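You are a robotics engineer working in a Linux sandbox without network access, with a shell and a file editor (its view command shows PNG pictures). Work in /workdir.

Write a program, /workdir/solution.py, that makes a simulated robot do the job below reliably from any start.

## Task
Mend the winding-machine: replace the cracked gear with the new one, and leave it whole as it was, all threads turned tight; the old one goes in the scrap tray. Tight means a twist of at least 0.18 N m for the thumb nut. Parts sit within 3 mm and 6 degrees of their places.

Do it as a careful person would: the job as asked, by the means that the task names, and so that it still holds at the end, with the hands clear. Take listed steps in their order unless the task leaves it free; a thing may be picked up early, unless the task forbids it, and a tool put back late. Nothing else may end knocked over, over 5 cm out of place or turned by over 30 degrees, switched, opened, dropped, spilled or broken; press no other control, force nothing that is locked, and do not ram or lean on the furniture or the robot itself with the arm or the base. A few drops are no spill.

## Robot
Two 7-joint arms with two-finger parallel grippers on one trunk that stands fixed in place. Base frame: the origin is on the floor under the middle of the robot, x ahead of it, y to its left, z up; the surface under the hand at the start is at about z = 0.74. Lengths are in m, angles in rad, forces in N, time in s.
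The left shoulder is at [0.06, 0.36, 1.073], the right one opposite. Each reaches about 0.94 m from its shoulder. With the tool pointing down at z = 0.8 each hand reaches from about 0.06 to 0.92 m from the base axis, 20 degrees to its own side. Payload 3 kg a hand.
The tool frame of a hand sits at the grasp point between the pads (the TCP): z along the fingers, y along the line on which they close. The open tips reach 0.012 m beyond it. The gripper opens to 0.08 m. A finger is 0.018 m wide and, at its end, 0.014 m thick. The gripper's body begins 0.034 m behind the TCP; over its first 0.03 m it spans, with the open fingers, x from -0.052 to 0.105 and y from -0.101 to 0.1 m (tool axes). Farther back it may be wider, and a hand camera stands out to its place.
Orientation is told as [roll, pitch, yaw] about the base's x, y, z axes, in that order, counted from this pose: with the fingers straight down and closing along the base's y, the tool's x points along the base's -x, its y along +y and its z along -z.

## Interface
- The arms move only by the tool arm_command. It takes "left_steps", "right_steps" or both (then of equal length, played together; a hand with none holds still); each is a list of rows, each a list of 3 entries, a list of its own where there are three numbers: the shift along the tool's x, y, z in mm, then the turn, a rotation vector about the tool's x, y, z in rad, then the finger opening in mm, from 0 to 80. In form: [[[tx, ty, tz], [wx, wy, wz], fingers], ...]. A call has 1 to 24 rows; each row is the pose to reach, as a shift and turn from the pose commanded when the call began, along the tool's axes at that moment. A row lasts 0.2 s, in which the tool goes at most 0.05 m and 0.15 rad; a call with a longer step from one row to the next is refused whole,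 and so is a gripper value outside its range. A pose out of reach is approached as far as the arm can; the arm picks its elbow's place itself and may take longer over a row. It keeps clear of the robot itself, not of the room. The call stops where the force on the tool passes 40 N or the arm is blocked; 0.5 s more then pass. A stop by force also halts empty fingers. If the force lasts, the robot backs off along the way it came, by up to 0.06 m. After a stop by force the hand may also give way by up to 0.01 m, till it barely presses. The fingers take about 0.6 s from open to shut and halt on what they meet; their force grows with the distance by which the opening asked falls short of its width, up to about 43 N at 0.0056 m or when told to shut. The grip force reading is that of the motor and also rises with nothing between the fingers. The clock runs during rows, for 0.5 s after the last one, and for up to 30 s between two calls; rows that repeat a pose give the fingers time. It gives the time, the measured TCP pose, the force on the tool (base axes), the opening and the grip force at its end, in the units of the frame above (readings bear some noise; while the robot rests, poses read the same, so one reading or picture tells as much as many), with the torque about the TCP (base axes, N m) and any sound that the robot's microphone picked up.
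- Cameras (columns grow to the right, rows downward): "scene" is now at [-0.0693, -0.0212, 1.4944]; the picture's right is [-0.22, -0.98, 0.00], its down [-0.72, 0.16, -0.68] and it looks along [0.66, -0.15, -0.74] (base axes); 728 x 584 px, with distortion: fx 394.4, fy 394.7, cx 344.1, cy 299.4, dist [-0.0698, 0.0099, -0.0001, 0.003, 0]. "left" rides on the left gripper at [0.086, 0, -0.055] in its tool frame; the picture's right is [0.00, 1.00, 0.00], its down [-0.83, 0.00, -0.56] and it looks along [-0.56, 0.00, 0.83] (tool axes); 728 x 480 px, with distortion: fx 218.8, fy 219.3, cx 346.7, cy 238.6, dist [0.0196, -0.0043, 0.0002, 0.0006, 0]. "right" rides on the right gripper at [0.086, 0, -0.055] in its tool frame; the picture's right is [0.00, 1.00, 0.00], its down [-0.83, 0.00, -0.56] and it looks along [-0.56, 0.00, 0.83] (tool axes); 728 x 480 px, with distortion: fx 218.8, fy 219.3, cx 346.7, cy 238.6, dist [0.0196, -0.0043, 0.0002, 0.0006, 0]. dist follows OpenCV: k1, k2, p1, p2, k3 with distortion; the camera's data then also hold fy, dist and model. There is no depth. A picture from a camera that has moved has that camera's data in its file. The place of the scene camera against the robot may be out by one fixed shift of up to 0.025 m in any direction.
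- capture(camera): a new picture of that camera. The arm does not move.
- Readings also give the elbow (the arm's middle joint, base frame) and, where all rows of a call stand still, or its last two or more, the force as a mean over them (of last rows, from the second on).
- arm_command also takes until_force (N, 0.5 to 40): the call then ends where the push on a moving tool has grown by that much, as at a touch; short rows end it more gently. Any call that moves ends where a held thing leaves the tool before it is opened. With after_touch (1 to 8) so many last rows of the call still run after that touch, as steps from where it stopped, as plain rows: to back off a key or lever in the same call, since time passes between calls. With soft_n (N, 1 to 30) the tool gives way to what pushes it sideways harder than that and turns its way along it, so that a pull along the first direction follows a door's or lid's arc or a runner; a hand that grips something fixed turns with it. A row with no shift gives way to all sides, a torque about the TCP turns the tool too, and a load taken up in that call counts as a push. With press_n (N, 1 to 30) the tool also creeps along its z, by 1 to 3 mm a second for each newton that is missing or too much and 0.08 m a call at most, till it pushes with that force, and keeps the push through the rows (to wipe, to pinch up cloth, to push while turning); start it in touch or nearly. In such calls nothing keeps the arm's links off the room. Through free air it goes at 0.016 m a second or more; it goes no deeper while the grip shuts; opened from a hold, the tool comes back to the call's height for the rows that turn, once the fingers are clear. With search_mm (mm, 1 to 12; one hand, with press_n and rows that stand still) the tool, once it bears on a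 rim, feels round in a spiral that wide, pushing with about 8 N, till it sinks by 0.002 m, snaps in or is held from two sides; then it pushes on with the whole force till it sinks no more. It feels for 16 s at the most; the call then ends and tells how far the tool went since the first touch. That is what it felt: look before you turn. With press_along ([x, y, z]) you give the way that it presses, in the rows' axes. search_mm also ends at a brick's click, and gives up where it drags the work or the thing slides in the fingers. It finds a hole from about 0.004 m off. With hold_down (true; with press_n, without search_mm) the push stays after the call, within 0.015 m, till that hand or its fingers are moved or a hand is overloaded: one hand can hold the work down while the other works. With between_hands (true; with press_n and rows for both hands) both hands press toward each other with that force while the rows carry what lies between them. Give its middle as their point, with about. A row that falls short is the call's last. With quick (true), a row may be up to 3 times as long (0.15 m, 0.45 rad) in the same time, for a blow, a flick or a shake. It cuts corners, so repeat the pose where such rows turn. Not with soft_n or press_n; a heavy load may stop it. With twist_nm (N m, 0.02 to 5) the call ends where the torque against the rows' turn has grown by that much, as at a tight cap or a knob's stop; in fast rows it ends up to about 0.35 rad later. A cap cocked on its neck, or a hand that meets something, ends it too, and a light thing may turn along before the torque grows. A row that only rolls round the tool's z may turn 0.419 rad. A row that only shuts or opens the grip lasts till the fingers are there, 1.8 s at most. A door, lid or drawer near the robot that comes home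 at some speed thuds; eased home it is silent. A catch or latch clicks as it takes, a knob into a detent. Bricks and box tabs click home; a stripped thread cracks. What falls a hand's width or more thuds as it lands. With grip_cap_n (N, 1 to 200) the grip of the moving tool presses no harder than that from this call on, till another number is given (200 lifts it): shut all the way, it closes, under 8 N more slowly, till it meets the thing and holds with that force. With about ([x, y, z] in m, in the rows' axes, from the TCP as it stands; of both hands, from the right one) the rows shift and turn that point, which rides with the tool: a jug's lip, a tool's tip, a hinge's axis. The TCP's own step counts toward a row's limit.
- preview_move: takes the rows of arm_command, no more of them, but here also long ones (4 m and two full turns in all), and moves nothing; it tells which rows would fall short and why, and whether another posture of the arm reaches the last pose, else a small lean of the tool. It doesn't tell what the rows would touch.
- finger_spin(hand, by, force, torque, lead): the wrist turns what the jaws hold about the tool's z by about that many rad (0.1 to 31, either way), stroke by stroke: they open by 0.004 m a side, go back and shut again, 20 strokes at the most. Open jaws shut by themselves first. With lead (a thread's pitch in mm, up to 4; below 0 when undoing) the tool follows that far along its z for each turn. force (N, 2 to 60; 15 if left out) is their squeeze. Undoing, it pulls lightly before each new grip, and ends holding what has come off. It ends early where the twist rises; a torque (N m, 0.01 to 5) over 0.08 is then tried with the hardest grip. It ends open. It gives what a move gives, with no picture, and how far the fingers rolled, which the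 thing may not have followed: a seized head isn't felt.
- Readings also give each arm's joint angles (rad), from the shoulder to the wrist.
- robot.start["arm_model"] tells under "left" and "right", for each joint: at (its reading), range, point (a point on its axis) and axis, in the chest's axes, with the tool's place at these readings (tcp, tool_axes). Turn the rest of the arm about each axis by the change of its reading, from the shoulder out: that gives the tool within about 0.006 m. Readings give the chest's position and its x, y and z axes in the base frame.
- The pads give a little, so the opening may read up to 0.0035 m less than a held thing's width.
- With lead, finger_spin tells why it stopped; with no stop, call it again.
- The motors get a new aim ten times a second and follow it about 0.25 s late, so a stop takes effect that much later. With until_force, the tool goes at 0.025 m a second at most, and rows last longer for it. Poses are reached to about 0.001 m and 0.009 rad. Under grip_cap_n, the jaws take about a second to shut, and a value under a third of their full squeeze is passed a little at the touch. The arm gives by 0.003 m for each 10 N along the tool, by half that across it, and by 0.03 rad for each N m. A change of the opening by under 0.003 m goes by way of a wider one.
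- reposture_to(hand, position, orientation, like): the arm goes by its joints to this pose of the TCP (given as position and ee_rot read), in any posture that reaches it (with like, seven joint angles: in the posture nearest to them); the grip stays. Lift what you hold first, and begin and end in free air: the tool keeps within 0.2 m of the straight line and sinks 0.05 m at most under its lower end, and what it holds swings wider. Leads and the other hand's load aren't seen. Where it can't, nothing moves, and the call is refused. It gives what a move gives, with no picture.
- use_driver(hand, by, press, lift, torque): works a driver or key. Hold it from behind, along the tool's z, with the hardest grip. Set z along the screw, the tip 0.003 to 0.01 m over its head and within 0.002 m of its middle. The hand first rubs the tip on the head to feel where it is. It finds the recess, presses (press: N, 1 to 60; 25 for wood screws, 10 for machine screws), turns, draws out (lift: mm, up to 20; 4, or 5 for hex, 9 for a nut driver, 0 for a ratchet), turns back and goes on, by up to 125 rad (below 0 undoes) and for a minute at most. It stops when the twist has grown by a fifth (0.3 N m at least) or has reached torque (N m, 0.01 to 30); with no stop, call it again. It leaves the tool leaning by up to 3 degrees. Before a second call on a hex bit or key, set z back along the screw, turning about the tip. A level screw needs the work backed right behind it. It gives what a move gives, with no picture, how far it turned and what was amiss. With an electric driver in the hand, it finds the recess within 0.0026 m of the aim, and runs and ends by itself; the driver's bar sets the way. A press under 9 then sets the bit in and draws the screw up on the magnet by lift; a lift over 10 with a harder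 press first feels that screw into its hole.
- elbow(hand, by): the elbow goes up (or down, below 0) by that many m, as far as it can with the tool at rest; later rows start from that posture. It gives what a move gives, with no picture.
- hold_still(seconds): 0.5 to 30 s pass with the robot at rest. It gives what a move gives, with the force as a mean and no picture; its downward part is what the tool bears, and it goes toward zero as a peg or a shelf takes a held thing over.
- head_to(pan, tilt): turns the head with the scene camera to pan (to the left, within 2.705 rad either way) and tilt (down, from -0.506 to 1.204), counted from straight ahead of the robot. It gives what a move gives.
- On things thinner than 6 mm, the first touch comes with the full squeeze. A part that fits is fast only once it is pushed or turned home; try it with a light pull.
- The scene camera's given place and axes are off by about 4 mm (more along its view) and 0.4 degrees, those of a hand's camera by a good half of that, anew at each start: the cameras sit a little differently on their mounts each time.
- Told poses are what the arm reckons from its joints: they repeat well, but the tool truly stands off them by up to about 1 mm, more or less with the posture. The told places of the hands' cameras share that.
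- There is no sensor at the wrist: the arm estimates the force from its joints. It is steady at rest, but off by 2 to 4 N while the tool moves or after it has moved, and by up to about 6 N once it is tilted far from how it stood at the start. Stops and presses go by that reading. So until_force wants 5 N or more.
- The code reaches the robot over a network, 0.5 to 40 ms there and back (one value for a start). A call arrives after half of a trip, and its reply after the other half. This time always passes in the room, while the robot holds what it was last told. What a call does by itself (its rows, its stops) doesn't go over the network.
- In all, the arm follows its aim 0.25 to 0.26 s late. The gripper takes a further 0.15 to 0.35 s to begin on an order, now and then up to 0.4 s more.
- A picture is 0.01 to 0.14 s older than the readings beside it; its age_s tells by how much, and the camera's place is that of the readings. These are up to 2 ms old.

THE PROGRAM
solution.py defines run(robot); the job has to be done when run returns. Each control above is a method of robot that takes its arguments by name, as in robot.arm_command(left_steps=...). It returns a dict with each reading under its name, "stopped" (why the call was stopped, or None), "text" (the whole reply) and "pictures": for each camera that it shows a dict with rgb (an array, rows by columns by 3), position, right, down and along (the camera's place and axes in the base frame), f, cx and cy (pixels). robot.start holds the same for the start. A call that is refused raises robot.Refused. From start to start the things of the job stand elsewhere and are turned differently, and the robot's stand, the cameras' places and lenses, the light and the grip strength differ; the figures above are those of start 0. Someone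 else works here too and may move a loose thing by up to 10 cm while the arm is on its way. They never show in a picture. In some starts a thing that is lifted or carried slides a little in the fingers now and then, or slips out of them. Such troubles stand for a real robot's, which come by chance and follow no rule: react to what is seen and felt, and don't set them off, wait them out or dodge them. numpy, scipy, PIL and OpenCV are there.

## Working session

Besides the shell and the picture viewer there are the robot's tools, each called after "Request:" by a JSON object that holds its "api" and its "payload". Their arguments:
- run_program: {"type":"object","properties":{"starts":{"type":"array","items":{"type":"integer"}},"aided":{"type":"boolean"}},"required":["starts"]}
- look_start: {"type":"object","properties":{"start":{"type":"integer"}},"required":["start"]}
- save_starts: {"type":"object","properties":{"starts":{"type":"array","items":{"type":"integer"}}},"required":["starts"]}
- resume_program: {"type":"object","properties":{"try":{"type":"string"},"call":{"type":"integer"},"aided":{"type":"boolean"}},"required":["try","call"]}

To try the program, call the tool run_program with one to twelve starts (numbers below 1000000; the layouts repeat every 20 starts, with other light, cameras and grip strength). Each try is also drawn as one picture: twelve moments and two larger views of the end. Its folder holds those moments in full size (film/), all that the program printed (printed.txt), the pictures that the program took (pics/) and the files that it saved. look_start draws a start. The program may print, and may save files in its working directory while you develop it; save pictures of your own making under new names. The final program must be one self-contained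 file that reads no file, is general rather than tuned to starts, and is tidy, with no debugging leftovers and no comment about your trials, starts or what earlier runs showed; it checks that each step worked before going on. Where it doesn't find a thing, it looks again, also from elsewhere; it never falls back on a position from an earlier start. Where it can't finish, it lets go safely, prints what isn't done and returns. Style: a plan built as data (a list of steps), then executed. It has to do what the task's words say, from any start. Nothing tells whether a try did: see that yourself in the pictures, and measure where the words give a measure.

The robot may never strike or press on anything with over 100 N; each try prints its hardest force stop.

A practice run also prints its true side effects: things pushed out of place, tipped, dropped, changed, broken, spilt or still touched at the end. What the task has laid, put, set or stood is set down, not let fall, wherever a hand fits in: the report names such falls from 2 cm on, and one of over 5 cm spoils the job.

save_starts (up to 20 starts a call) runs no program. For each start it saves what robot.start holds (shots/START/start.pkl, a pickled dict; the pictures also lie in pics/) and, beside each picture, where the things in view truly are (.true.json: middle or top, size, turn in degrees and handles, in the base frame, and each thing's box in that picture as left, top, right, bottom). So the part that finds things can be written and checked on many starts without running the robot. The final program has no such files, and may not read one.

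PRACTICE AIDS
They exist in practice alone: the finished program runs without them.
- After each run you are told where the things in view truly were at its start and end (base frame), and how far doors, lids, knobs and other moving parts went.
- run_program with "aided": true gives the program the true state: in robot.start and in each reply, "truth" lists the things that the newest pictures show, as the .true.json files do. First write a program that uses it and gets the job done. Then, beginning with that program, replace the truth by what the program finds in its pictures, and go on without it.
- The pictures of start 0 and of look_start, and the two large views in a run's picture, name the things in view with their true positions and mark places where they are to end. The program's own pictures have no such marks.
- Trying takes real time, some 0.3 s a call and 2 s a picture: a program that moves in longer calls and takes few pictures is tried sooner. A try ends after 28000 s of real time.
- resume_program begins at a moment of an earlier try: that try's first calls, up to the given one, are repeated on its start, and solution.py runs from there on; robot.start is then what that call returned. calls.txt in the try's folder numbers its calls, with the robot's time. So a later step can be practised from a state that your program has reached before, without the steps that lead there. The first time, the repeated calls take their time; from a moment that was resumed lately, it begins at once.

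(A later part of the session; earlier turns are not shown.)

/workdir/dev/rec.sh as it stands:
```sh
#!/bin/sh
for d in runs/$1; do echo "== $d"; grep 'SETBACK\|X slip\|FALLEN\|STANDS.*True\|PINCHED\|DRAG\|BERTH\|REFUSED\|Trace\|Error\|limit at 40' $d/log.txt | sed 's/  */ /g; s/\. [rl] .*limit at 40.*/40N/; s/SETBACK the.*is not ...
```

```bash
cd /workdir; dev/rec.sh 018_start149 170; dev/rec.sh 018_start155 170
```

```text
== runs/018_start149
 342.3 X slip bridge False 4 9
 344.9 LOST
 359.9 FALLEN bridge 0.14 (509.2 -62.2 768.1 y89.8 t141.7) share 0.73 w 0.43 CERR [0.7 -13.2 -0.1] truetilt 38 yaw -90.0
 359.9 DRAG bridge [-2.4 -3. 24.3] yaw 60 pull [-25. 0. 0.]
 394.9 FALLEN bridge 0.14 (495.5 -50.1 759.7 y-92.6 t179.8) share 0.77 w 0.39 CERR [0.5 -0.1 0.7] truetilt 0 yaw -93.0
 394.9 DRAG bridge [-4.3 -2.8 14. ] yaw 30 pull [-25. 0. 0.]
 431.1 FALLEN bridge 0.14 (482.4 -50.1 751.7 y86.9 t0.4) share 0.80 w 0.45 CERR [0.4 -0.1 0.7] truetilt 0 yaw -93.0
 431.1 DRAG bridge [-4.3 -2.7 14.1] yaw 30 pull [-21.7 -12.5 0. ]
 470.9 FALLEN bridge 0.14 (469.1 -58.4 751.6 y86.4 t0.1) share 0.83 w 0.51 CERR [0.1 -0.4 0.6] truetilt 0 yaw -94.0
 470.9 STANDS bridge True (469.1 -58.4 751.5 y86.3 t0.0)
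 532.8 X slip cracked gear False 13 21
 535.4 LOST
 551.7 FALLEN cracked gear 0.14 (601.8 177.0 763.2 y119.5 t12.5) share 0.74 w 0.57 CERR [-2.3 0.3 -0.7] truetilt 13 yaw -90.0
 590.3 FALLEN cracked gear 0.14 (601.4 176.6 763.4 y10.4 t12.3) share 0.71 w 0.51 CERR [-2.6 -0.1 -0.5] truetilt 13 yaw -90.0
 625.4 PINCHED cracked gear w18.6/19.0 o33 tcp [0.5 0.3 24.9] hand [-9 -4 -138] tilt 12 CERR [-2.7 -0.4 0.1] truetilt 13 yaw -90.0
 625.4 BERTH [0 -12 60] (445.0 209.0 751.1 y-150.0 t0.0)
 650.6 FALLEN cracked gear 0.14 (445.3 209.5 751.0 y-16.7 t0.2) share 0.71 w 0.52 CERR [3.3 0.5 0.5] truetilt 0 yaw 113.0
 650.6 STANDS cracked gear True (445.3 209.5 751.0 y-146.7 t0.0)
 734.3 X slip new gear True 11 21
 736.9 LOST
 749.9 FALLEN new gear 0.14 (536.8 -160.4 773.9 y33.3 t21.8) share 0.72 w 0.53 CERR [0.3 -0.4 0.2] truetilt 22 yaw -47.0
 792.5 FALLEN new gear 0.14 (536.8 -160.1 773.8 y-126.7 t22.0) share 0.71 w 0.52 CERR [0.2 -0.1 0.1] truetilt 22 yaw -47.0
 829.2 PINCHED new gear w18.4/19.0 o33 tcp [-0.5 0.8 24.9] hand [-2 4 176] tilt 22 CERR [0.9 0.5 -1.3] truetilt 22 yaw -47.0
 829.2 BERTH [0 -18 120] (585.0 -271.0 751.1 y-180.0 t0.0)
 853.5 FALLEN new gear 0.14 (584.7 -270.9 750.9 y-156.7 t0.2) share 0.74 w 0.58 CERR [0.6 0.1 0.4] truetilt 0 yaw -97.0
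 853.5 STANDS new gear True (584.7 -270.9 750.9 y-176.7 t0.0)
 923.1 X slip bridge True 3 9
 925.5 LOST
 940.3 FALLEN bridge 0.14 (507.2 -51.4 767.2 y-90.1 t145.4) share 0.88 w 0.60 CERR [0.5 -0.4 -1.1] truetilt 35 yaw -90.0
 960.4 FALLEN bridge 0.14 (511.8 -51.2 761.2 y89.9 t34.5) share 0.94 w 0.74 CERR [0.5 -0.2 -0.5] truetilt 35 yaw -90.0
 960.4 DRAG bridge [-2.7 -3. 21.9] yaw 30 pull [-25. 0. 0.]
 993.8 FALLEN bridge 0.14 (496.3 -51.5 752.2 y90.1 t1.7) share 0.70 w 0.33 CERR [1.4 -0.6 1.2] truetilt 0 yaw -89.0
 993.8 DRAG bridge [-4.2 -3. 14.5] yaw 30 pull [-25. 0. 0.]
1032.1 FALLEN bridge 0.14 (478.1 -52.8 759.5 y-92.4 t179.9) share 0.82 w 0.50 CERR [0.1 -0.8 0.5] truetilt 0 yaw -92.0
1032.1 DRAG bridge [-4.3 -2.8 14. ] yaw 30 pull [-12.5 21.7 0. ]
1056.8 40N
1069.6 FALLEN bridge 0.14 (476.7 -47.3 759.5 y-92.4 t179.7) share 0.84 w 0.53 CERR [-0.3 -0.3 0.5] truetilt 0 yaw -92.0
1089.1 PINCHED bridge w35.5/36.0 o50 tcp [-17. 0. 13.9] hand [0 6 88] tilt 0 CERR [0.3 0.2 0.2] truetilt 0 yaw -92.0
1089.1 BERTH [0 6 180] (513.0 -279.0 751.1 y179.8 t0.0)
1118.6 FALLEN bridge 0.14 (513.6 -279.3 751.6 y-179.7 t0.5) share 0.89 w 0.63 CERR [0.6 -0.3 0.6] truetilt 0 yaw 0.0
1135.3 PINCHED bridge w35.7/36.0 o50 tcp [-1. 0. 13.9] hand [-1 -6 -180] tilt 1 CERR [-0. -0.3 0.5] truetilt 0 yaw 0.0
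1135.3 BERTH [0 -6 180] (513.0 -279.0 751.1 y179.8 t0.0)
1161.8 FALLEN bridge 0.14 (513.0 -278.9 759.5 y-0.1 t179.8) share 0.89 w 0.63 CERR [-0. 0.1 0.5] truetilt 0 yaw 0.0
1177.7 PINCHED bridge w35.7/36.0 o50 tcp [-1. 0. 13.9] hand [0 -6 -180] tilt 0 CERR [-0. -0.1 0.7] truetilt 0 yaw 0.0
1177.7 BERTH [0 -6 180] (513.0 -279.0 751.1 y179.8 t0.0)
1204.3 FALLEN bridge 0.14 (513.3 -279.0 751.7 y179.3 t0.4) share 0.88 w 0.62 CERR [0.3 0.1 0.7] truetilt 0 yaw -1.0
1222.2 PINCHED bridge w35.5/36.0 o50 tcp [-1. 0. 13.9] hand [1 -6 179] tilt 1 CERR [0.6 -0.6 0.3] truetilt 0 yaw -1.0
1222.2 BERTH [0 -6 180] (513.0 -279.0 751.1 y179.8 t0.0)
1231.3 SETBACK the bridge will not stand
1249.4 FALLEN bridge 0.14 (512.9 -279.3 759.5 y-0.4 t179.8) share 0.89 w 0.63 CERR [-0.1 -0.3 0.5] truetilt 0 yaw 0.0
1266.1 PINCHED bridge w35.7/36.0 o50 tcp [-1. 0. 13.9] hand [0 -6 180] tilt 0 CERR [1. -0. 0.6] truetilt 0 yaw 0.0
1266.1 BERTH [0 -6 180] (513.0 -279.0 751.1 y179.8 t0.0)
1292.5 FALLEN bridge 0.14 (513.8 -279.5 751.3 y-179.9 t0.5) share 0.89 w 0.63 CERR [0.8 -0.5 0.3] truetilt 0 yaw 0.0
1307.9 PINCHED bridge w35.7/36.0 o50 tcp [-1. 0. 13.9] hand [0 -6 180] tilt 0 CERR [1.3 -0.2 0.3] truetilt 0 yaw 0.0
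1307.9 BERTH [0 -6 180] (513.0 -279.0 751.1 y179.8 t0.0)
1334.5 FALLEN bridge 0.14 (512.3 -279.4 751.5 y179.9 t0.3) share 0.89 w 0.63 CERR [0.3 -0.4 0.5] truetilt 0 yaw 0.0
1352.0 PINCHED bridge w35.5/36.0 o50 tcp [-1. 0. 13.9] hand [0 -6 180] tilt 0 CERR [0.1 0.2 0.8] truetilt 0 yaw 0.0
1352.0 BERTH [0 -6 180] (513.0 -279.0 751.1 y179.8 t0.0)
1378.3 FALLEN bridge 0.14 (513.3 -279.7 759.6 y-0.7 t179.5) share 0.88 w 0.62 CERR [0.3 0.3 0.6] truetilt 0 yaw -1.0
1392.9 PINCHED bridge w35.7/36.0 o50 tcp [-1. 0. 13.9] hand [0 -6 179] tilt 0 CERR [0.4 -0.1 0.5] truetilt 0 yaw -1.0
1392.9 BERTH [0 -6 180] (513.0 -279.0 751.1 y179.8 t0.0)
== runs/018_start155
 338.6 X slip bridge False 4 9
 341.1 LOST
 356.6 FALLEN bridge 0.14 (559.6 -249.1 768.8 y-90.0 t139.8) share 0.90 w 0.69 CERR [0.2 0.8 -0.3] truetilt 40 yaw -90.0
 356.6 DRAG bridge [-2.3 -3. 22.9] yaw 30 pull [-25. 0. 0.]
 392.7 FALLEN bridge 0.14 (547.0 -249.1 759.6 y-91.3 t179.4) share 0.87 w 0.59 CERR [0. 0.9 0.6] truetilt 0 yaw -91.0
 392.7 DRAG bridge [-4.2 -2.9 14. ] yaw -0 pull [-21.7 -12.5 0. ]
 428.1 FALLEN bridge 0.14 (528.8 -271.1 751.4 y-91.8 t0.4) share 0.70 w 0.37 CERR [-0.2 -12.1 0.4] truetilt 0 yaw -92.0
 428.1 DRAG bridge [-4.2 -2.8 14. ] yaw -0 pull [-12.5 21.7 0. ]
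 451.1 40N
 465.0 FALLEN bridge 0.14 (529.0 -257.8 751.4 y88.3 t0.2) share 0.90 w 0.66 CERR [-0. 0.2 0.4] truetilt 0 yaw -92.0
 465.0 DRAG bridge [-4.2 -2.9 14. ] yaw -0 pull [-12.5 21.7 0. ]
 504.7 FALLEN bridge 0.14 (521.3 -243.9 759.3 y-91.7 t179.5) share 0.91 w 0.67 CERR [0.3 0.1 0.3] truetilt 0 yaw -92.0
 523.6 PINCHED bridge w35.6/36.0 o50 tcp [0. 0. 14.] hand [0 0 88] tilt 0 CERR [0.1 0.1 -0.5] truetilt 0 yaw -92.0
 523.6 BERTH [0 0 150] (551.0 -27.0 750.8 y150.0 t0.0)
 551.4 FALLEN bridge 0.14 (550.9 -27.0 751.2 y150.1 t0.1) share 0.82 w 0.49 CERR [-0.1 0. 0.2] truetilt 0 yaw -30.0
 551.4 STANDS bridge True (550.9 -27.0 751.2 y150.1 t0.1)
 612.8 X slip cracked gear False 8 21
 615.2 LOST
 629.2 FALLEN cracked gear 0.14 (644.7 -91.9 767.4 y-119.5 t16.8) share 0.74 w 0.58 CERR [-3. -0. 0.2] truetilt 17 yaw -89.0
 671.6 FALLEN cracked gear 0.14 (644.6 -91.9 767.5 y-148.9 t16.7) share 0.76 w 0.62 CERR [-3.1 -0. 0.2] truetilt 17 yaw -89.0
 711.5 LOST
 729.4 FALLEN cracked gear 0.14 (563.7 -54.0 751.1 y-173.4 t0.2) share 0.71 w 0.51 CERR [-2.3 1.9 0.6] truetilt 0 yaw -123.0
 773.0 FALLEN cracked gear 0.14 (563.6 -54.1 750.9 y-63.4 t0.0) share 0.74 w 0.58 CERR [-2.4 1.9 0.4] truetilt 0 yaw -123.0
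 811.5 PINCHED cracked gear w17.8/19.0 o33 tcp [0.2 0.3 25. ] hand [0 -6 177] tilt 0 CERR [-1.8 1.8 -0.2] truetilt 0 yaw -123.0
 811.5 BERTH [0 -6 0] (503.0 -7.0 750.8 y120.1 t0.0)
 835.4 FALLEN cracked gear 0.14 (502.9 -6.9 750.9 y-49.8 t0.1) share 0.77 w 0.64 CERR [1.9 -0.9 0.4] truetilt 0 yaw 60.0
 835.4 STANDS cracked gear True (502.9 -6.9 750.9 y120.2 t0.0)
 894.7 X slip new gear True 7 17
 897.3 LOST
 911.6 FALLEN new gear 0.14 (588.3 -353.0 775.2 y16.9 t24.1) share 0.75 w 0.60 CERR [0.2 0. 0.2] truetilt 25 yaw -101.0
 946.8 FALLEN new gear 0.14 (588.3 -353.2 775.2 y-163.0 t24.3) share 0.81 w 0.70 CERR [0.1 -0.2 0.1] truetilt 25 yaw -101.0
 982.5 PINCHED new gear w18.2/19.0 o33 tcp [-0.9 0.3 24.9] hand [1 -6 -1] tilt 24 CERR [0.6 0.6 0.1] truetilt 25 yaw -100.0
 982.5 BERTH [0 18 10] (635.0 -471.0 750.8 y-150.0 t0.0)
1005.1 FALLEN new gear 0.14 (634.8 -471.5 751.0 y19.9 t0.0) share 0.83 w 0.75 CERR [-0.2 0.5 0.5] truetilt 0 yaw -90.0
1005.1 STANDS new gear True (634.8 -471.5 751.0 y-150.1 t0.0)
1074.0 X slip bridge True 3 9
1076.7 LOST
1093.3 FALLEN bridge 0.14 (568.0 -250.1 764.7 y90.0 t50.5) share 0.89 w 0.60 CERR [-0.1 0.9 0.2] truetilt 50 yaw -90.0
1093.3 DRAG bridge [-1.3 -3. 24.3] yaw -0 pull [-25. 0. 0.]
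1131.0 FALLEN bridge 0.14 (561.4 -250.3 769.6 y-89.9 t131.9) share 0.87 w 0.61 CERR [-0.6 0.7 -0.1] truetilt 48 yaw -90.0
1131.0 DRAG bridge [-1.6 -3. 24. ] yaw -0 pull [-25. 0. 0.]
1167.8 FALLEN bridge 0.14 (567.5 -250.2 764.7 y90.0 t48.2) share 0.87 w 0.61 CERR [-0.5 0.8 0.4] truetilt 48 yaw -90.0
1167.8 DRAG bridge [-1.6 -3. 24. ] yaw -0 pull [-25. 0. 0.]
1206.0 FALLEN bridge 0.14 (567.4 -250.3 764.6 y89.8 t48.8) share 0.87 w 0.62 CERR [0.3 0.7 0.2] truetilt 49 yaw -90.0
1206.0 DRAG bridge [-1.5 -3. 24.1] yaw -0 pull [-25. 0. 0.]
1242.8 FALLEN bridge 0.14 (567.5 -262.7 764.4 y-90.1 t47.9) share 0.67 w 0.32 CERR [-0.4 -11.7 0.1] truetilt 48 yaw -90.0
1242.8 DRAG bridge [-1.7 -3. 24. ] yaw -0 pull [-25. 0. 0.]
1280.5 FALLEN bridge 0.14 (561.3 -250.3 769.8 y-90.0 t132.3) share 0.89 w 0.64 CERR [-0.7 0.7 0.1] truetilt 48 yaw -90.0
1280.5 DRAG bridge [-1.7 -3. 24. ] yaw -0 pull [-25. 0. 0.]
1316.4 FALLEN bridge 0.14 (561.1 -250.4 769.8 y-90.0 t131.3) share 0.87 w 0.61 CERR [0.1 -0.4 0.2] truetilt 49 yaw -90.0
1316.4 DRAG bridge [-1.6 -3. 26.2] yaw -0 pull [-25. 0. 0.]
1339.5 SETBACK the bridge will not stand
1352.7 FALLEN bridge 0.14 (567.2 -250.2 764.5 y90.1 t47.7) share 0.87 w 0.61 CERR [0.3 0.8 0.2] truetilt 47 yaw -90.0
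1352.7 DRAG bridge [-1.7 -3. 24. ] yaw -0 pull [-25. 0. 0.]
1389.0 FALLEN bridge 0.14 (561.5 -250.2 769.7 y-89.9 t132.1) share 0.87 w 0.62 CERR [-0.6 0.8 0. ] truetilt 48 yaw -90.0
1389.0 DRAG bridge [-1.7 -3. 24. ] yaw -0 pull [-25. 0. 0.]
```

```bash
cd /workdir; awk '$1>428 && $1<456' runs/018_start155/log.txt | cut -c1-260; awk '$1>1093 && $1<1120' runs/018_start155/log.txt | cut -c1-260; awk '$1>1174 && $1<1198' runs/018_start147/log.txt | grep ' \. r' | cut -c1-200; grep -n preview runs/018_start147/calls.txt | tail -40 | cut -c1-200 | head
```

```text
 428.1        . r 11 [-16.7 -19.4  -0.3] -1.40 80.0  -> [ 554.6 -261.8  865.8] [  0.2   0.2 161.8] w79.5 g0 f [-0.5 -0.2  1. ] tz 0.15 q [ 0.4  0.2 -0.2  2.4  0.1  0.5 -2.7]  
 428.1        PIC 39 right
 428.1      FALLEN bridge 0.14 (528.8 -271.1 751.4 y-91.8 t0.4) share 0.70 w 0.37 CERR [ -0.2 -12.1   0.4] truetilt 0 yaw -92.0
 428.1      STANDS bridge False (528.8 -271.1 751.4 y88.2 t0.4)
 428.1      DRAG bridge [-4.2 -2.8 14. ] yaw -0 pull [-12.5  21.7   0. ]
 443.5      . r 21 [-24.9  20.7  54.3] 2.82 2.0  -> [ 524.5 -272.8  811.4] [ 0.1  0.1 -0.1] w2.6 g0 f [ 0.   0.3 -0.5] tz 0.09 q [ 0.8  0.4 -0.6  2.5  0.5  0.4 -0.2]  
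 444.4      . r 1 [-0.1 -1.2 24.8] -0.00 2.0  -> [ 525.  -274.5  786.9] [0.1 0.2 0.1] w2.6 g0 f [-0.4  0.1 -1. ] tz 0.02 q [ 0.8  0.5 -0.5  2.4  0.6  0.4 -0.3]  
 445.1      . r 1 [0.4 0.6 0. ] 0.00 2.0  -> [ 523.7 -274.2  786.9] [0.1 0.1 0.1] w2.6 g0 f [-0.1 -0.3 -1.1] tz 0.04 q [ 0.8  0.4 -0.5  2.4  0.6  0.4 -0.3]  
 445.8      . r 1 [-0.9  0.3 -0. ] 0.00 2.0  -> [ 524.6 -274.4  786.9] [ 0.  -0.3  0.1] w2.6 g0 f [-0.1  0.3 -0.7] tz 0.18 q [ 0.8  0.4 -0.5  2.4  0.6  0.4 -0.3]  
 449.0      . r 16 [ 0.1  0.5 23.5] 0.00 2.0 {'until_force': 5} -> [ 525.4 -273.8  771.2] [ 0.  -0.3  0.1] w2.6 g0 f [0.2 0.4 0.3] tz 0.09 q [ 0.7  0.5 -0.5  2.4  0.7  0.3 -0.3] stopped in row 13 (right hand): the force on the tool changed by as much as was as
 451.1      . r 24 [12.5 21.7 -0.1] 0.00 2.0 {'press_n': 7} -> [ 524.4 -272.2  771.2] [0.1 0.  0.1] w2.6 g0 f [-1.  -0.1 -0.2] tz -0.09 q [ 0.7  0.5 -0.5  2.4  0.7  0.3 -0.3] stopped in row 9 (right hand): the force on the tool passed its limit at 40 N (the re
 451.9      . r 1 [ -0.    0.  -15.3] 0.00 2.0  -> [ 524.4 -272.3  786.1] [0.1 0.  0.1] w2.6 g0 f [-0.3  0.  -0.1] tz 0.02 q [ 0.8  0.4 -0.5  2.4  0.6  0.4 -0.3]  
 452.6      . r 1 [ -0.    0.1 -15.1] 0.00 2.0  -> [ 525.2 -272.5  801.8] [0.1 0.  0.1] w2.6 g0 f [ 0.2  0.2 -1.4] tz -0.07 q [ 0.8  0.4 -0.5  2.4  0.6  0.4 -0.2]  
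 452.6      > look_round bridge
 453.4        . r 1 [ 0.   0.  -3.4] 0.00 2.0  -> [ 525.3 -272.7  805. ] [0.1 0.  0.1] w2.6 g0 f [ 0.   0.2 -0.3] tz -0.15 q [ 0.8  0.4 -0.6  2.4  0.6  0.4 -0.2]  
1093.3        . r 11 [-16.9 -19.8   0.1] -1.40 80.0  -> [ 613.4 -259.1  942.1] [  0.2  -0.1 157.6] w79.9 g0 f [-0.6 -0.7 -0.5] tz 0.03 q [ 0.9  0.3 -0.7  2.1  0.3  0.8 -2.8]  
1093.3        PIC 104 right
1093.3      FALLEN bridge 0.14 (568.0 -250.1 764.7 y90.0 t50.5) share 0.89 w 0.60 CERR [-0.1  0.9  0.2] truetilt 50 yaw -90.0
1093.3      STANDS bridge False (568.0 -250.1 764.7 y90.0 t50.5)
1093.3      DRAG bridge [-1.3 -3.  24.3] yaw -0 pull [-25.   0.   0.]
1105.9      . r 21 [-48.2  13.2 102.1] 2.75 2.0  -> [ 563.5 -252.5  840.7] [ 0.2  0.  -0.2] w1.0 g0 f [ 0.9 -0.4 -1. ] tz 0.01 q [ 1.3  0.6 -1.   2.3  0.9  0.7 -0.4]  
1106.7      . r 1 [-0.1 -0.7 30. ] -0.00 2.0  -> [ 563.3 -252.7  810.7] [0.2 0.1 0.1] w1.0 g0 f [0.1 0.1 1. ] tz 0.04 q [ 1.2  0.7 -0.9  2.3  0.9  0.7 -0.4]  
1107.4      . r 1 [-0.3 -0.4 -0. ] 0.00 2.0  -> [ 563.4 -252.9  810.8] [-0.3  0.2  0.1] w1.0 g0 f [0.1 0.1 0.3] tz 0.08 q [ 1.2  0.7 -0.9  2.3  0.9  0.7 -0.4]  
1108.1      . r 1 [-0.2 -0.2  0.1] 0.00 2.0  -> [ 563.4 -253.9  810.5] [ 0.  -0.4  0.1] w1.0 g0 f [0.4 0.5 0.3] tz -0.02 q [ 1.2  0.7 -0.9  2.3  0.9  0.7 -0.4]  
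1111.4      . r 17 [-0.   0.8 25. ] 0.00 2.0 {'until_force': 5} -> [ 563.1 -253.   793.6] [ 0.1 -0.1 -0.2] w1.0 g0 f [-0.1  0.8 -0.3] tz -0.12 q [ 1.2  0.7 -0.9  2.3  1.   0.6 -0.4] stopped in row 14 (right hand): the force on the tool changed by as much as wa
1116.7      . r 24 [25.  -0.1 -0.1] -0.00 2.0 {'press_n': 7} -> [ 539.3 -252.6  766.7] [ 0.1 -0.1 -0.2] w1.0 g0 f [1.7 0.5 0. ] tz 0.01 q [ 1.1  0.7 -0.8  2.3  1.1  0.6 -0.5]  
1117.7      . r 2 [ -0.1   0.1 -44. ] -0.00 2.0  -> [ 538.6 -253.4  810.4] [ 0.2 -0.1 -0.2] w1.0 g0 f [-0.6  1.8 -0.1] tz -0.06 q [ 1.2  0.6 -0.9  2.4  0.9  0.6 -0.4]  
1118.4      . r 1 [-0.7  0.8 -0.3] -0.00 2.0  -> [ 539.9 -252.3  810.2] [ 0.1 -0.1 -0.2] w1.0 g0 f [-0.8  0.8  0.1] tz -0.05 q [ 1.2  0.6 -0.9  2.3  0.9  0.6 -0.4]  
1118.4      > look_round bridge
1119.3        . r 1 [ -0.    0.  -10.8] -0.00 2.0  -> [ 539.5 -252.1  821.7] [ 0.1 -0.1 -0.2] w1.0 g0 f [ 0.4 -0.7 -2. ] tz -0.04 q [ 1.3  0.6 -1.   2.4  0.9  0.6 -0.4]  
1174.5        . r 12 [-61.   -0.3  19. ] -1.57 50.0  -> [ 566.1 -152.7  930.9] [-0.3  0.2 90.2] w50.4 g0 f [-1.3 -3.3 -1.7] tz 0.07 q [ 1.   0.2 -0.6  2.2  0.2  0.7 -1.3]  
1180.9      . r 24 [ 11.3   1.4 136.4] -3.13 50.0  -> [ 565.4 -164.7  795.4] [  0.1   0.3 -91.2] w50.4 g0 f [-1.6 -1.  -2. ] tz 0.14 q [ 1.3  0.7 -0.8  2.2  0.9  0.7  1.3]  
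1181.6      . r 1 [-0.  -0.2  8.4] -0.01 50.0  -> [ 565.1 -164.   786.7] [  0.1  -0.2 -90.3] w50.4 g0 f [-0.7 -1.5 -1.7] tz 0.14 q [ 1.2  0.7 -0.8  2.2  0.9  0.7  1.3]  
1182.4      . r 1 [-1.1  0.1  0. ] 0.00 50.0  -> [ 565.1 -165.   786.4] [  0.1  -0.2 -90.3] w50.4 g0 f [-1.3 -1.9 -1.3] tz 0.14 q [ 1.2  0.7 -0.8  2.2  0.9  0.7  1.3]  
1183.1      . r 1 [-0.1  0.1 -0.3] 0.01 50.0  -> [ 565.  -164.7  787.7] [ -0.4   0.3 -90.8] w50.4 g0 f [-0.7 -1.9 -1.6] tz 0.12 q [ 1.2  0.7 -0.8  2.2  0.9  0.7  1.3]  
1184.6      . r 5 [-0.5  0.3 23.3] -0.00 50.0 {'until_force': 12} -> [ 565.7 -165.7  763.5] [  0.   -0.3 -90.8] w50.4 g0 f [-1.9  0.3 -0.6] tz 0.12 q [ 1.2  0.8 -0.8  2.1  1.   0.6  1.3]  
1185.3      . r 1 [ 0.6 -0.5 -0.9] -0.00 50.0  -> [ 564.7 -164.5  764.5] [  0.1   0.2 -90.3] w50.4 g0 f [-1.6  1.  -1.8] tz -0.03 q [ 1.2  0.8 -0.8  2.1  1.   0.6  1.3]  
1186.0      . r 1 [-0.6  0.5  0.1] 0.01 50.0  -> [ 565.8 -165.6  764.4] [  0.1   0.2 -90.8] w50.4 g0 f [-1.1  1.  -2.7] tz -0.04 q [ 1.2  0.8 -0.8  2.1  1.   0.6  1.3]  
1187.2      . r 1 [-0.  0. -0.] 0.00 28.0 {'grip_cap_n': 200.0} -> [ 565.7 -165.6  764.4] [  0.    0.2 -90.8] w35.7 g33 f [-0.9  0.8 -2. ] tz -0.05 q [ 1.2  0.8 -0.8  2.1  1.   0.6  1.3]  
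1189.3      . r 8 [  0.1  -0.  -29.6] 0.00 28.0 {'until_force': 7.0} -> [ 565.1 -165.6  794. ] [  0.    0.2 -90.8] w35.7 g33 f [-1.7 -1.9 -4.5] tz 0.05 q [ 1.3  0.7 -0.8  2.2  0.9  0.7  1.3]  
1190.0      . r 1 [ 0.   0.  -1.4] 0.00 28.0 {'until_force': 7.0} -> [ 565.1 -165.5  795.5] [  0.    0.2 -90.8] w35.7 g33 f [-2.2 -2.  -4.1] tz 0.05 q [ 1.3  0.7 -0.8  2.2  0.9  0.7  1.3]  
1192.6      . r 3 [  0.3   0.  -63.3] 0.00 28.0  -> [ 565.1 -165.8  858.4] [  0.    0.2 -90.8] w35.7 g33 f [-2.  -1.7 -4.2] tz -0.06 q [ 1.4  0.6 -1.   2.2  0.8  0.7  1.4]  
1196.3      . r 16 [-196.5  111.2   27. ] -2.10 28.0  -> [ 673.8 -363.   831.8] [-0.2  0.2 29.3] w35.7 g33 f [-0.6  0.  -3.7] tz 0.09 q [ 0.6  0.6 -0.6  1.9  0.5  0.7 -0.8]  
1197.2      . r 2 [ 0.5 -0.4 49.4] -0.01 28.0  -> [ 673.1 -364.3  782.4] [ 0.   0.6 29.7] w35.7 g32 f [ 0.8 -0.2 -3.1] tz 0.03 q [ 0.5  0.7 -0.5  1.9  0.6  0.6 -0.9]  
581:581 882.6 s preview_move
587:587 892.4 s preview_move
604:604 922.9 s preview_move
605:605 922.9 s preview_move
611:611 932.8 s preview_move
637:637 987.1 s preview_move
643:643 997.0 s preview_move
660:660 1027.8 s preview_move
667:667 1038.1 s preview_move
684:684 1068.3 s preview_move
```

```bash
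cd /workdir; for s in 140 143 150 144; do dev/rec.sh 018_start$s 140 | grep -B3 -A6 'no room\|40N'; echo; done
```

```text
 884.4 DRAG bridge [-4.2 -3. 14. ] yaw -0 pull [-21.7 12.5 0. ]
 919.6 FALLEN bridge 0.14 (468.5 -145.0 751.3 y90.1 t0.3) share 0.92 w 0.69 CERR [-0.5 -0. 0.3] truetilt 0 yaw -90.0
 919.6 STANDS bridge True (468.5 -145.0 751.2 y90.1 t0.1)
 933.1 SETBACK the bridge leaves no room for the hand
 948.9 FALLEN bridge 0.14 (468.5 -145.0 759.2 y-90.0 t180.0) share 0.92 w 0.69 CERR [-0.5 -0. 0.2] truetilt 0 yaw -90.0
 948.9 STANDS bridge True (468.5 -145.0 751.2 y90.0 t0.0)

 346.7 FALLEN bridge 0.14 (589.3 -249.3 784.5 y-91.5 t178.5) share 0.89 w 0.63 CERR [0.4 -0.2 -0.5] truetilt 2 yaw -91.0
 368.5 FALLEN bridge 0.14 (589.2 -249.6 776.6 y88.5 t1.9) share 0.82 w 0.52 CERR [0.1 -0.7 -0.4] truetilt 2 yaw -91.0
 368.5 STANDS bridge True (589.2 -249.0 777.0 y88.6 t0.3)
 385.4 SETBACK the bridge leaves no room for the hand
 400.8 FALLEN bridge 0.14 (589.3 -249.4 776.5 y88.5 t1.6) share 0.87 w 0.58 CERR [0.2 -0.4 -0.5] truetilt 2 yaw -91.0
 400.8 STANDS bridge True (589.3 -249.3 777.0 y88.6 t0.3)
 458.5 X slip cracked gear False 7 21
 460.9 LOST
 474.0 FALLEN cracked gear 0.14 (644.8 -85.6 759.2 y19.9 t9.1) share 0.70 w 0.49 CERR [-3.2 -0.8 -1.5] truetilt 10 yaw -90.0
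 509.5 PINCHED cracked gear w17.8/19.0 o33 tcp [0.2 -0.2 25. ] hand [8 -1 149] tilt 9 CERR [-3.3 0.2 -0.8] truetilt 10 yaw -91.0

 458.3 DRAG bridge [-4.2 -2.9 14.1] yaw -0 pull [-25. 0. 0.]
 496.6 FALLEN bridge 0.14 (367.1 -101.0 759.6 y-88.7 t179.3) share 0.91 w 0.68 CERR [0.1 1. 0.6] truetilt 0 yaw -89.0
 496.6 STANDS bridge True (367.0 -101.0 751.4 y91.3 t0.0)
 548.9 SETBACK the cracked gear leaves no room for the hand
 550.1 BERTH [0 0 0] (349.0 -417.0 750.9 y0.1 t0.0)
 573.4 BERTH [0 0 0] (349.0 -417.0 750.9 y0.1 t0.0)
 606.8 FALLEN cracked gear 0.14 (349.2 -416.8 750.7 y110.2 t0.1) share 0.78 w 0.65 CERR [-2.7 0.2 0.2] truetilt 0 yaw -90.0
 606.8 STANDS cracked gear True (349.2 -416.8 750.7 y0.2 t0.0)
 654.3 X slip cracked gear False 35 45
 656.9 LOST

== runs/018_start144
 60.4 40N
 332.2 X slip bridge False 3 9
 334.9 LOST
 351.3 FALLEN bridge 0.14 (435.4 -153.0 784.5 y-91.3 t172.6) share 0.89 w 0.63 CERR [-0.2 0.2 0.5] truetilt 7 yaw -91.0
 374.5 FALLEN bridge 0.14 (435.3 -152.8 784.5 y-91.4 t172.7) share 0.85 w 0.56 CERR [-0.2 0.4 0.5] truetilt 7 yaw -91.0
 394.2 PINCHED bridge w35.2/36.0 o50 tcp [0. 0. 14.] hand [-6 -4 89] tilt 7 CERR [0.3 -0.2 -0. ] truetilt 7 yaw -91.0
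 394.2 BERTH [0 0 180] (409.0 69.0 750.9 y179.7 t0.0)
```

```bash
cd /workdir; awk '$1>40 && $1<72' runs/018_start144/log.txt | cut -c1-280; awk '$1>520 && $1<574' runs/018_start150/log.txt | cut -c1-200
```

```text
  42.0    . r 9 [  -0.9 -341.1   -0.5] -0.00 80.0  -> [ 530.5 -150.6  901.1] [ 0.4 -0.1  0.1] w80.0 g0 f [ 0.   0.2 -1.2] tz -0.03 q [ 0.6  0.2 -0.2  2.3  0.1  0.6  0.4]  
  42.0    PIC 7 right
  42.0    SIGHT winder (485.1 -150.2 750.8 y-0.1 t0.0) moved [-0.1  0.3 -0. ] share 0.89 ERR [ 0.1 -0.2 -0.2] yaw -0.1 tilt 0
  42.0    > take_hold cone
  43.1      . r 2 [ 45.6 -42.2  -1.2] 0.00 50.0  -> [ 484.6 -192.9  901.6] [-0.3  0.   0. ] w50.0 g0 f [ 2.3 -0.6 -0.1] tz -0.09 q [ 0.6  0.  -0.2  2.5  0.   0.6  0.4]  
  43.1      PIC 8 right
  43.1      SIGHT cone (485.2 -193.1 792.8 y-0.1 t0.0) moved [ 0.2 -0.3  0. ] share 0.92 ERR [ 0.2 -0.1 -0.2] yaw -15.1 tilt 0
  44.0      . r 1 [-0.6 -0.2  0. ] 0.00 50.0  -> [ 486.3 -193.2  901.7] [ 0.2  0.  -0.1] w50.0 g0 f [ 1.1 -0.1 -1. ] tz 0.0 q [ 0.6  0.  -0.2  2.5  0.   0.6  0.4]  
  44.7      . r 1 [1.1 0.1 0.1] -0.00 50.0  -> [ 485.1 -193.1  901.4] [0.2 0.  0. ] w50.0 g0 f [ 1.4 -0.4 -1.3] tz -0.01 q [ 0.6  0.  -0.2  2.5  0.   0.6  0.4]  
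  47.4      . r 11 [-0.1 -0.2 51.6] 0.00 50.0 {'until_force': 12} -> [ 484.8 -192.6  850.3] [-0.3  0.1  0. ] w50.0 g0 f [ 0.6 -1.7 -0.8] tz 0.06 q [ 0.6  0.2 -0.2  2.5  0.1  0.4  0.3]  
  48.2      . r 1 [-0.4 -0.5  0.5] 0.00 50.0  -> [ 484.6 -193.4  850.3] [-0.3  0.1  0. ] w50.0 g0 f [ 1.2 -1.4 -1.4] tz 0.03 q [ 0.6  0.2 -0.2  2.5  0.1  0.4  0.3]  
  48.9      . r 1 [-0.6  0.3  0.5] 0.00 50.0  -> [ 485.6 -193.9  849.3] [ 0.2  0.  -0.1] w50.0 g0 f [ 1.5 -0.6 -1.3] tz 0.08 q [ 0.5  0.2 -0.2  2.5  0.1  0.4  0.3]  
  50.8      . r 1 [-0.  0. -0.] 0.00 22.0 {'grip_cap_n': 200.0} -> [ 485.8 -193.5  849.3] [ 0.2  0.  -0.1] w29.6 g39 f [ 0.6 -0.9 -1.2] tz -0.05 q [ 0.5  0.2 -0.2  2.5  0.1  0.4  0.3]  
  50.8    HELD cone w29.6 (-0.4 0.0 -56.5 y0.1 t0.2) ERR [ 0.4 -0.3 -0.2] yaw -15.1 tilt 0
  50.8    > lift
  52.8      . r 7 [ -0.    0.1 -26. ] 0.00 22.0 {'until_force': 7.0} -> [ 485.7 -193.7  875.9] [ 0.2  0.  -0.1] w29.6 g39 f [ 1.8 -0.4 -1.9] tz -0.1 q [ 0.5  0.1 -0.2  2.5  0.   0.5  0.3]  
  52.8    > put_aside
  56.4      . r 13 [ 136.  -121.9   50.2] 0.00 22.0  -> [ 349.1 -314.4  824.9] [0.2 0.  0. ] w29.6 g39 f [ 2.2  0.  -0.6] tz 0.01 q [ 0.9 -0.1 -0.9  3.  -0.4  0.2  0.5]  
  56.4      PIC 9 right
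  56.4      > set_down
  57.4        . r 1 [-0.3 -0.8  2.6] 0.00 22.0  -> [ 349.6 -315.7  822.4] [0.1 0.  0. ] w29.6 g40 f [ 1.7 -0.3 -0.9] tz -0.11 q [ 0.9 -0.1 -0.9  3.  -0.4  0.2  0.4]  
  60.4        . r 17 [ 0.2  0.5 25.1] 0.00 22.0 {'until_force': 6} -> [ 350.2 -314.9  807.4] [ 0.2  0.  -0.5] w29.6 g40 f [ 1.8  0.4 -1.3] tz 0.06 q [ 2.  -0.  -1.9  3.  -0.3  0.1  0.4] stopped in row 13 (right hand): the force on the tool passed its limit at 40 N (the readings a
  61.6        . r 1 [-0.  0. -0.] -0.00 50.0  -> [ 350.3 -314.9  807.4] [ 0.2  0.  -0.5] w49.6 g0 f [ 1.6  0.6 -1.5] tz 0.07 q [ 2.  -0.  -1.9  3.  -0.3  0.1  0.4]  
  63.8        . r 2 [  0.    0.2 -52.2] -0.00 50.0  -> [ 350.6 -314.8  858.6] [ 0.4  0.1 -0.5] w49.6 g0 f [ 1.1 -1.3 -1.6] tz -0.12 q [ 2.5  0.4 -2.1  3.   0.9  0.5 -0.4]  
  64.5    . r 1 [ 1.6 -0.2 -1.4] -0.01 50.0  -> [ 349.  -315.7  860.8] [-0.2  0.2  0.1] w49.6 g0 f [ 1.9 -1.  -0.9] tz -0.15 q [ 2.5  0.4 -2.   3.   0.9  0.5 -0.4]  
  64.5    PIC 10 right
  64.5    SIGHT cone (349.8 -314.8 750.9 y-0.1 t0.0) moved [0.8 0.2 0. ] share 0.92 ERR [ 0.8  0.2 -0.1] yaw -14.1 tilt 0
  64.5  > take_off cap
  66.6    . r 7 [-181.2  165.   -41.2] 0.00 50.0  -> [ 530.  -150.4  901.3] [-0.1  0.  -0.1] w49.6 g0 f [-0.2 -0.3 -0.8] tz -0.01 q [ 1.6  0.4 -1.2  2.3  0.6  0.7 -0. ]  
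  66.6    PIC 11 right
  66.6    SIGHT winder (485.0 -150.4 751.1 y-0.1 t0.1) moved [-0.  -0.2  0.3] share 0.89 ERR [ 0.  -0.4  0.1] yaw -0.1 tilt 0
  66.6    > take_hold cap
  67.7      . r 2 [45.  30.  44.3] -0.00 36.0  -> [ 485.  -120.7  857. ] [ 0.  -0.2 -0.1] w35.6 g0 f [ 2.1 -1.5 -0.6] tz -0.08 q [ 1.6  0.5 -1.1  2.4  0.7  0.6  0. ]  
  68.4      . r 1 [ 0.   0.3 11.6] -0.00 36.0  -> [ 485.4 -119.9  845.2] [ 0.  -0.1 -0.1] w35.6 g0 f [ 1.9  0.3 -0.2] tz 0.01 q [ 1.6  0.5 -1.   2.4  0.8  0.6 -0. ]  
  68.4      PIC 12 right
  68.4      SIGHT cap (485.2 -120.3 805.1 y-0.1 t0.1) moved [0.2 0.1 0. ] share 0.95 ERR [ 0.2 -0.3  0.1] yaw -0.1 tilt 0
  69.2      . r 1 [ 0.2 -0.4 -0. ] 0.00 36.0  -> [ 485.4 -119.9  845.2] [ 0.  -0.1  0. ] w35.6 g0 f [1.6 0.4 0.3] tz -0.02 q [ 1.6  0.5 -1.   2.4  0.8  0.6 -0. ]  
  70.0      . r 1 [ 0.2 -0.4 -0. ] 0.00 36.0  -> [ 485.1 -120.8  845.2] [ 0.  -0.1  0. ] w35.6 g0 f [ 1.5  0.3 -0.3] tz -0.01 q [ 1.6  0.5 -1.   2.4  0.8  0.6 -0. ]  
  71.7      . r 6 [-0.   0.5 25.6] 0.00 36.0 {'until_force': 12} -> [ 484.7 -120.   819.9] [ 0.1  0.4 -0.1] w35.6 g0 f [ 1.3 -1.1  0.5] tz -0.02 q [ 1.5  0.5 -0.9  2.4  0.8  0.6 -0.1]  
 520.5      . r 1 [-0. -0. -0.] -0.00 28.0 {'grip_cap_n': 200.0} -> [ 366.8 -101.2  764.2] [ 0.   0.2 91.5] w35.6 g35 f [-0.2 -1.8  1.1] tz 0.01 q [ 2.5 -0.8 -2.1  2.5 -1.4  0.7  0.1]  
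 520.5    HELD bridge w35.6 (0.1 0.0 -12.9 y-0.1 t0.4) ERR [-0.2  0.8  0.3] yaw 0.4 tilt 0
 520.5    > lift
 522.6      . r 8 [  0.1  -0.  -30.1] -0.00 28.0 {'until_force': 7.0} -> [ 366.7 -101.   794.1] [-0.1  0.2 91.5] w35.6 g36 f [ 0.8 -0.9 -1.1] tz -0.07 q [ 2.4 -0.8 -2.   2.6 -1.4  0.7  0. ]  
 522.6    > put_aside
 523.4      . r 1 [-0.   1.7 -0.3] 0.02 28.0  -> [ 364.9 -101.2  794.5] [-0.1  0.2 90.5] w35.6 g34 f [-0.8  0.5 -0.9] tz -0.08 q [ 2.4 -0.8 -2.   2.6 -1.4  0.7  0. ]  
 524.1      . r 1 [-0.2 -0.1 12.7] 0.01 28.0  -> [ 365.3 -101.1  781.6] [ 0.1  0.7 90. ] w35.6 g35 f [ 0.6 -0.3 -0.5] tz -0.12 q [ 2.5 -0.8 -2.   2.6 -1.4  0.7  0.1]  
 524.1      PIC 51 right
 524.1      > set_down
 525.0        . r 1 [  0.1   0.  -13.1] 0.00 28.0  -> [ 364.6 -101.3  794.6] [ 0.5  0.6 90. ] w35.6 g35 f [ 0.6  1.2 -1.2] tz -0.11 q [ 2.4 -0.8 -2.   2.6 -1.3  0.8  0. ]  
 525.7        . r 1 [-0.3 -0.4 -0.1] -0.00 28.0  -> [ 365.7 -100.7  795.5] [ 0.   0.7 89.9] w35.6 g34 f [-0.5  1.3 -1.4] tz -0.07 q [ 2.4 -0.8 -2.   2.6 -1.3  0.8  0. ]  
 526.4        . r 1 [ 0.1  0.7 16.7] -0.00 28.0  -> [ 365.3 -101.   778.5] [-0.1  0.2 89.9] w35.6 g35 f [ 0.6 -1.5 -0.9] tz 0.0 q [ 2.5 -0.8 -2.   2.6 -1.4  0.7  0.1]  
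 529.4        . r 17 [-0.1  0.4 24.7] -0.00 28.0 {'until_force': 6} -> [ 364.8 -100.9  764.2] [ 0.   0.1 90.4] w35.6 g35 f [-1.9 -0.2  1.1] tz 0.11 q [ 2.5 -0.8 -2.1  2.5 -1.5  0.7  0.1] stopped in ro
 530.9        . r 1 [-0. -0. -0.] -0.00 50.0  -> [ 364.7 -101.   764.2] [ 0.   0.1 90.5] w50.6 g0 f [-0.9  0.7 -0.5] tz -0.1 q [ 2.5 -0.8 -2.1  2.5 -1.5  0.7  0.1]  
 531.6        . r 1 [  0.   -0.  -22.5] 0.00 50.0  -> [ 364.9 -100.7  786.8] [ 0.   0.1 90.5] w50.6 g0 f [-2.3  0.1  1.6] tz -0.18 q [ 2.4 -0.8 -2.   2.6 -1.4  0.7  0. ]  
 532.4    . r 1 [ 0.   0.  -7.5] 0.00 50.0  -> [ 365.  -101.   794.2] [ 0.   0.1 90.5] w50.6 g0 f [ 0.1 -1.1  1.6] tz -0.21 q [ 2.4 -0.8 -2.   2.6 -1.4  0.7  0. ]  
 533.1    . r 1 [ 0.   0.  -0.1] 0.01 50.0  -> [ 364.9 -100.8  794.1] [ 0.   0.1 89.9] w50.6 g0 f [-0.7 -1.   1.3] tz -0.24 q [ 2.4 -0.8 -2.   2.6 -1.4  0.7  0. ]  
 533.9    . r 1 [ 0.2 -0.1  7.2] -0.00 50.0  -> [ 364.7 -100.9  786.9] [ 0.   0.1 90. ] w50.6 g0 f [-1.  -1.1  2.1] tz -0.06 q [ 2.4 -0.8 -2.   2.6 -1.4  0.7  0.1]  
 533.9    PIC 52 right
 533.9    SIGHT bridge (364.9 -100.5 751.3 y90.3 t0.1) moved [-0.1  0.5  0.4] share 0.97 ERR [-0.1  0.5  0.3] yaw 0.3 tilt 0
 533.9  > scrap cracked gear
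 534.7    . r 1 [  0.    0.  -24.3] 0.00 50.0  -> [ 364.9 -101.3  811.8] [ 0.   0.1 89.9] w50.6 g0 f [-1.9 -0.3 -0.7] tz -0.23 q [ 2.4 -0.8 -1.9  2.6 -1.3  0.8  0. ]  
 537.2    . r 12 [-336.7 -163.9  -90.1] 1.57 50.0  -> [464.7 104.  867.1] [ 0.2 -0.4 34.9] w50.6 g0 f [-1.2 -1.1  1.8] tz -0.18 q [ 2.9 -1.6 -1.6  1.9 -1.6  1.6  1. ]  
 537.2    PIC 53 right
 537.2    SIGHT scrap tray (509.4 236.0 751.2 y180.0 t0.0) moved [-0.4  0.7 -0.1] share 0.73 ERR [-0.6  1.   0.2] yaw -0.0 tilt 0
 537.2    > take_hold cracked gear
 538.9      . r 5 [  82.9 -153.5   25.6] 0.61 36.0  -> [484.4 -69.2 841.4] [ 0.1 -0.2  0. ] w35.6 g0 f [ 1.1 -0.2  0.2] tz -0.22 q [ 2.4 -1.4 -1.7  2.2 -1.5  1.4  1.4]  
 539.6      . r 1 [-0.   0.1  9.2] -0.00 36.0  -> [484.4 -69.4 832.2] [-0.4  0.4  0.1] w35.6 g0 f [ 0.7 -0.5  1.4] tz -0.08 q [ 2.4 -1.4 -1.7  2.2 -1.5  1.4  1.4]  
 539.6      PIC 54 right
 539.6      SIGHT cracked gear (485.0 -69.1 769.5 y0.1 t0.0) moved [0.5 0.  0.3] share 0.77 ERR [0.  0.9 0.5] yaw 0.1 tilt 0
 540.6      . r 1 [-0.6  0.3 -0. ] -0.00 36.0  -> [485.7 -68.5 832.3] [ 0.  -0.2  0.1] w35.6 g0 f [0.5 0.4 0.2] tz -0.12 q [ 2.4 -1.4 -1.7  2.2 -1.5  1.4  1.4]  
 541.3      . r 1 [ 0.7 -0.6  0.1] 0.00 36.0  -> [485.4 -69.5 832.2] [ 0.  -0.2  0.1] w35.6 g0 f [ 1.5 -0.4  0.4] tz -0.09 q [ 2.4 -1.4 -1.7  2.2 -1.5  1.4  1.4]  
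 542.8      . r 5 [ 0.5  0.4 24.7] 0.00 36.0 {'until_force': 12} -> [485.1 -68.2 806.7] [0.1 0.3 0.1] w35.6 g0 f [ 0.8 -1.1  1.8] tz -0.06 q [ 2.4 -1.4 -1.8  2.2 -1.6  1.3  1.4]  
 543.5      . r 1 [ 0.1 -0.9 -0.8] 0.00 36.0  -> [484.4 -70.1 807.9] [ 0.  -0.1  0.1] w35.6 g0 f [-0.3  0.4  2.9] tz -0.21 q [ 2.4 -1.5 -1.7  2.2 -1.6  1.4  1.4]  
 544.2      . r 1 [-0.6  1.   0.4] 0.00 36.0  -> [484.4 -69.2 807.7] [ 0.  -0.2  0.1] w35.6 g0 f [-2.   0.   2.4] tz -0.22 q [ 2.4 -1.5 -1.7  2.2 -1.6  1.4  1.4]  
 545.4      . r 1 [ 0.  0. -0.] 0.00 6.0 {'grip_cap_n': 200.0} -> [484.4 -69.2 807.6] [ 0.  -0.1  0.1] w13.6 g37 f [-1.3  0.2  2.1] tz -0.26 q [ 2.4 -1.5 -1.7  2.2 -1.6  1.4  1.4]  
 545.4    HELD cracked gear w13.6 (0.5 0.0 -38.2 y-0.0 t0.2) ERR [-0.  -0.2  0.4] yaw 0.1 tilt 0
 545.4    > lift
 548.9      . r 15 [ -0.1   0.  -58.8] 0.00 6.0 {'until_force': 7.0} -> [485.6 -68.6 866.5] [ 0.  -0.2  0.1] w13.6 g36 f [-0.5  0.7  0.1] tz -0.25 q [ 2.4 -1.4 -1.6  2.2 -1.5  1.4  1.4]  
 548.9    SETBACK the cracked gear leaves no room for the hand
 548.9  > free_hand
 548.9    > lift
 550.1      . r 1 [ 0.  0. -0.] 0.00 6.0 {'until_force': 7.0} -> [485.6 -68.5 866.4] [ 0.  -0.2  0.1] w13.6 g36 f [-1.3  1.2  0.3] tz -0.22 q [ 2.4 -1.4 -1.6  2.2 -1.5  1.4  1.4]  
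 550.1    > put_aside
 550.1      BERTH [0 0 0] (349.0 -417.0 750.9 y0.1 t0.0)
 571.6      . r 24 [ 127.4 -321.5   25.8] 0.00 6.0  -> [ 359.2 -391.2  840.7] [-0.2 -0.1  0.2] w13.6 g36 f [-0.2 -0.3  1.6] tz -0.01 q [ 2.3  0.2 -2.3  3.   0.5  0.3 -0.5]  
 572.6      . r 2 [ 10.9 -25.7  27.2] 0.00 6.0  -> [ 348.9 -416.4  814.2] [-0.2 -0.1  0.2] w13.6 g37 f [-1.5  0.3  2.1] tz -0.07 q [ 2.1  0.  -2.2  3.   0.2  0.1 -0.3]  
 573.4      . r 1 [ 0.5 -0.6  7.1] 0.00 6.0  -> [ 347.9 -417.1  806.7] [ 0.3 -0.2  0.2] w13.6 g36 f [-0.3 -0.2  0.6] tz -0.13 q [ 2.  -0.  -2.2  3.  -0.1  0.1 -0.1]  
 573.4      PIC 55 right
 573.4      BERTH [0 0 0] (349.0 -417.0 750.9 y0.1 t0.0)
 573.4      > set_down
```

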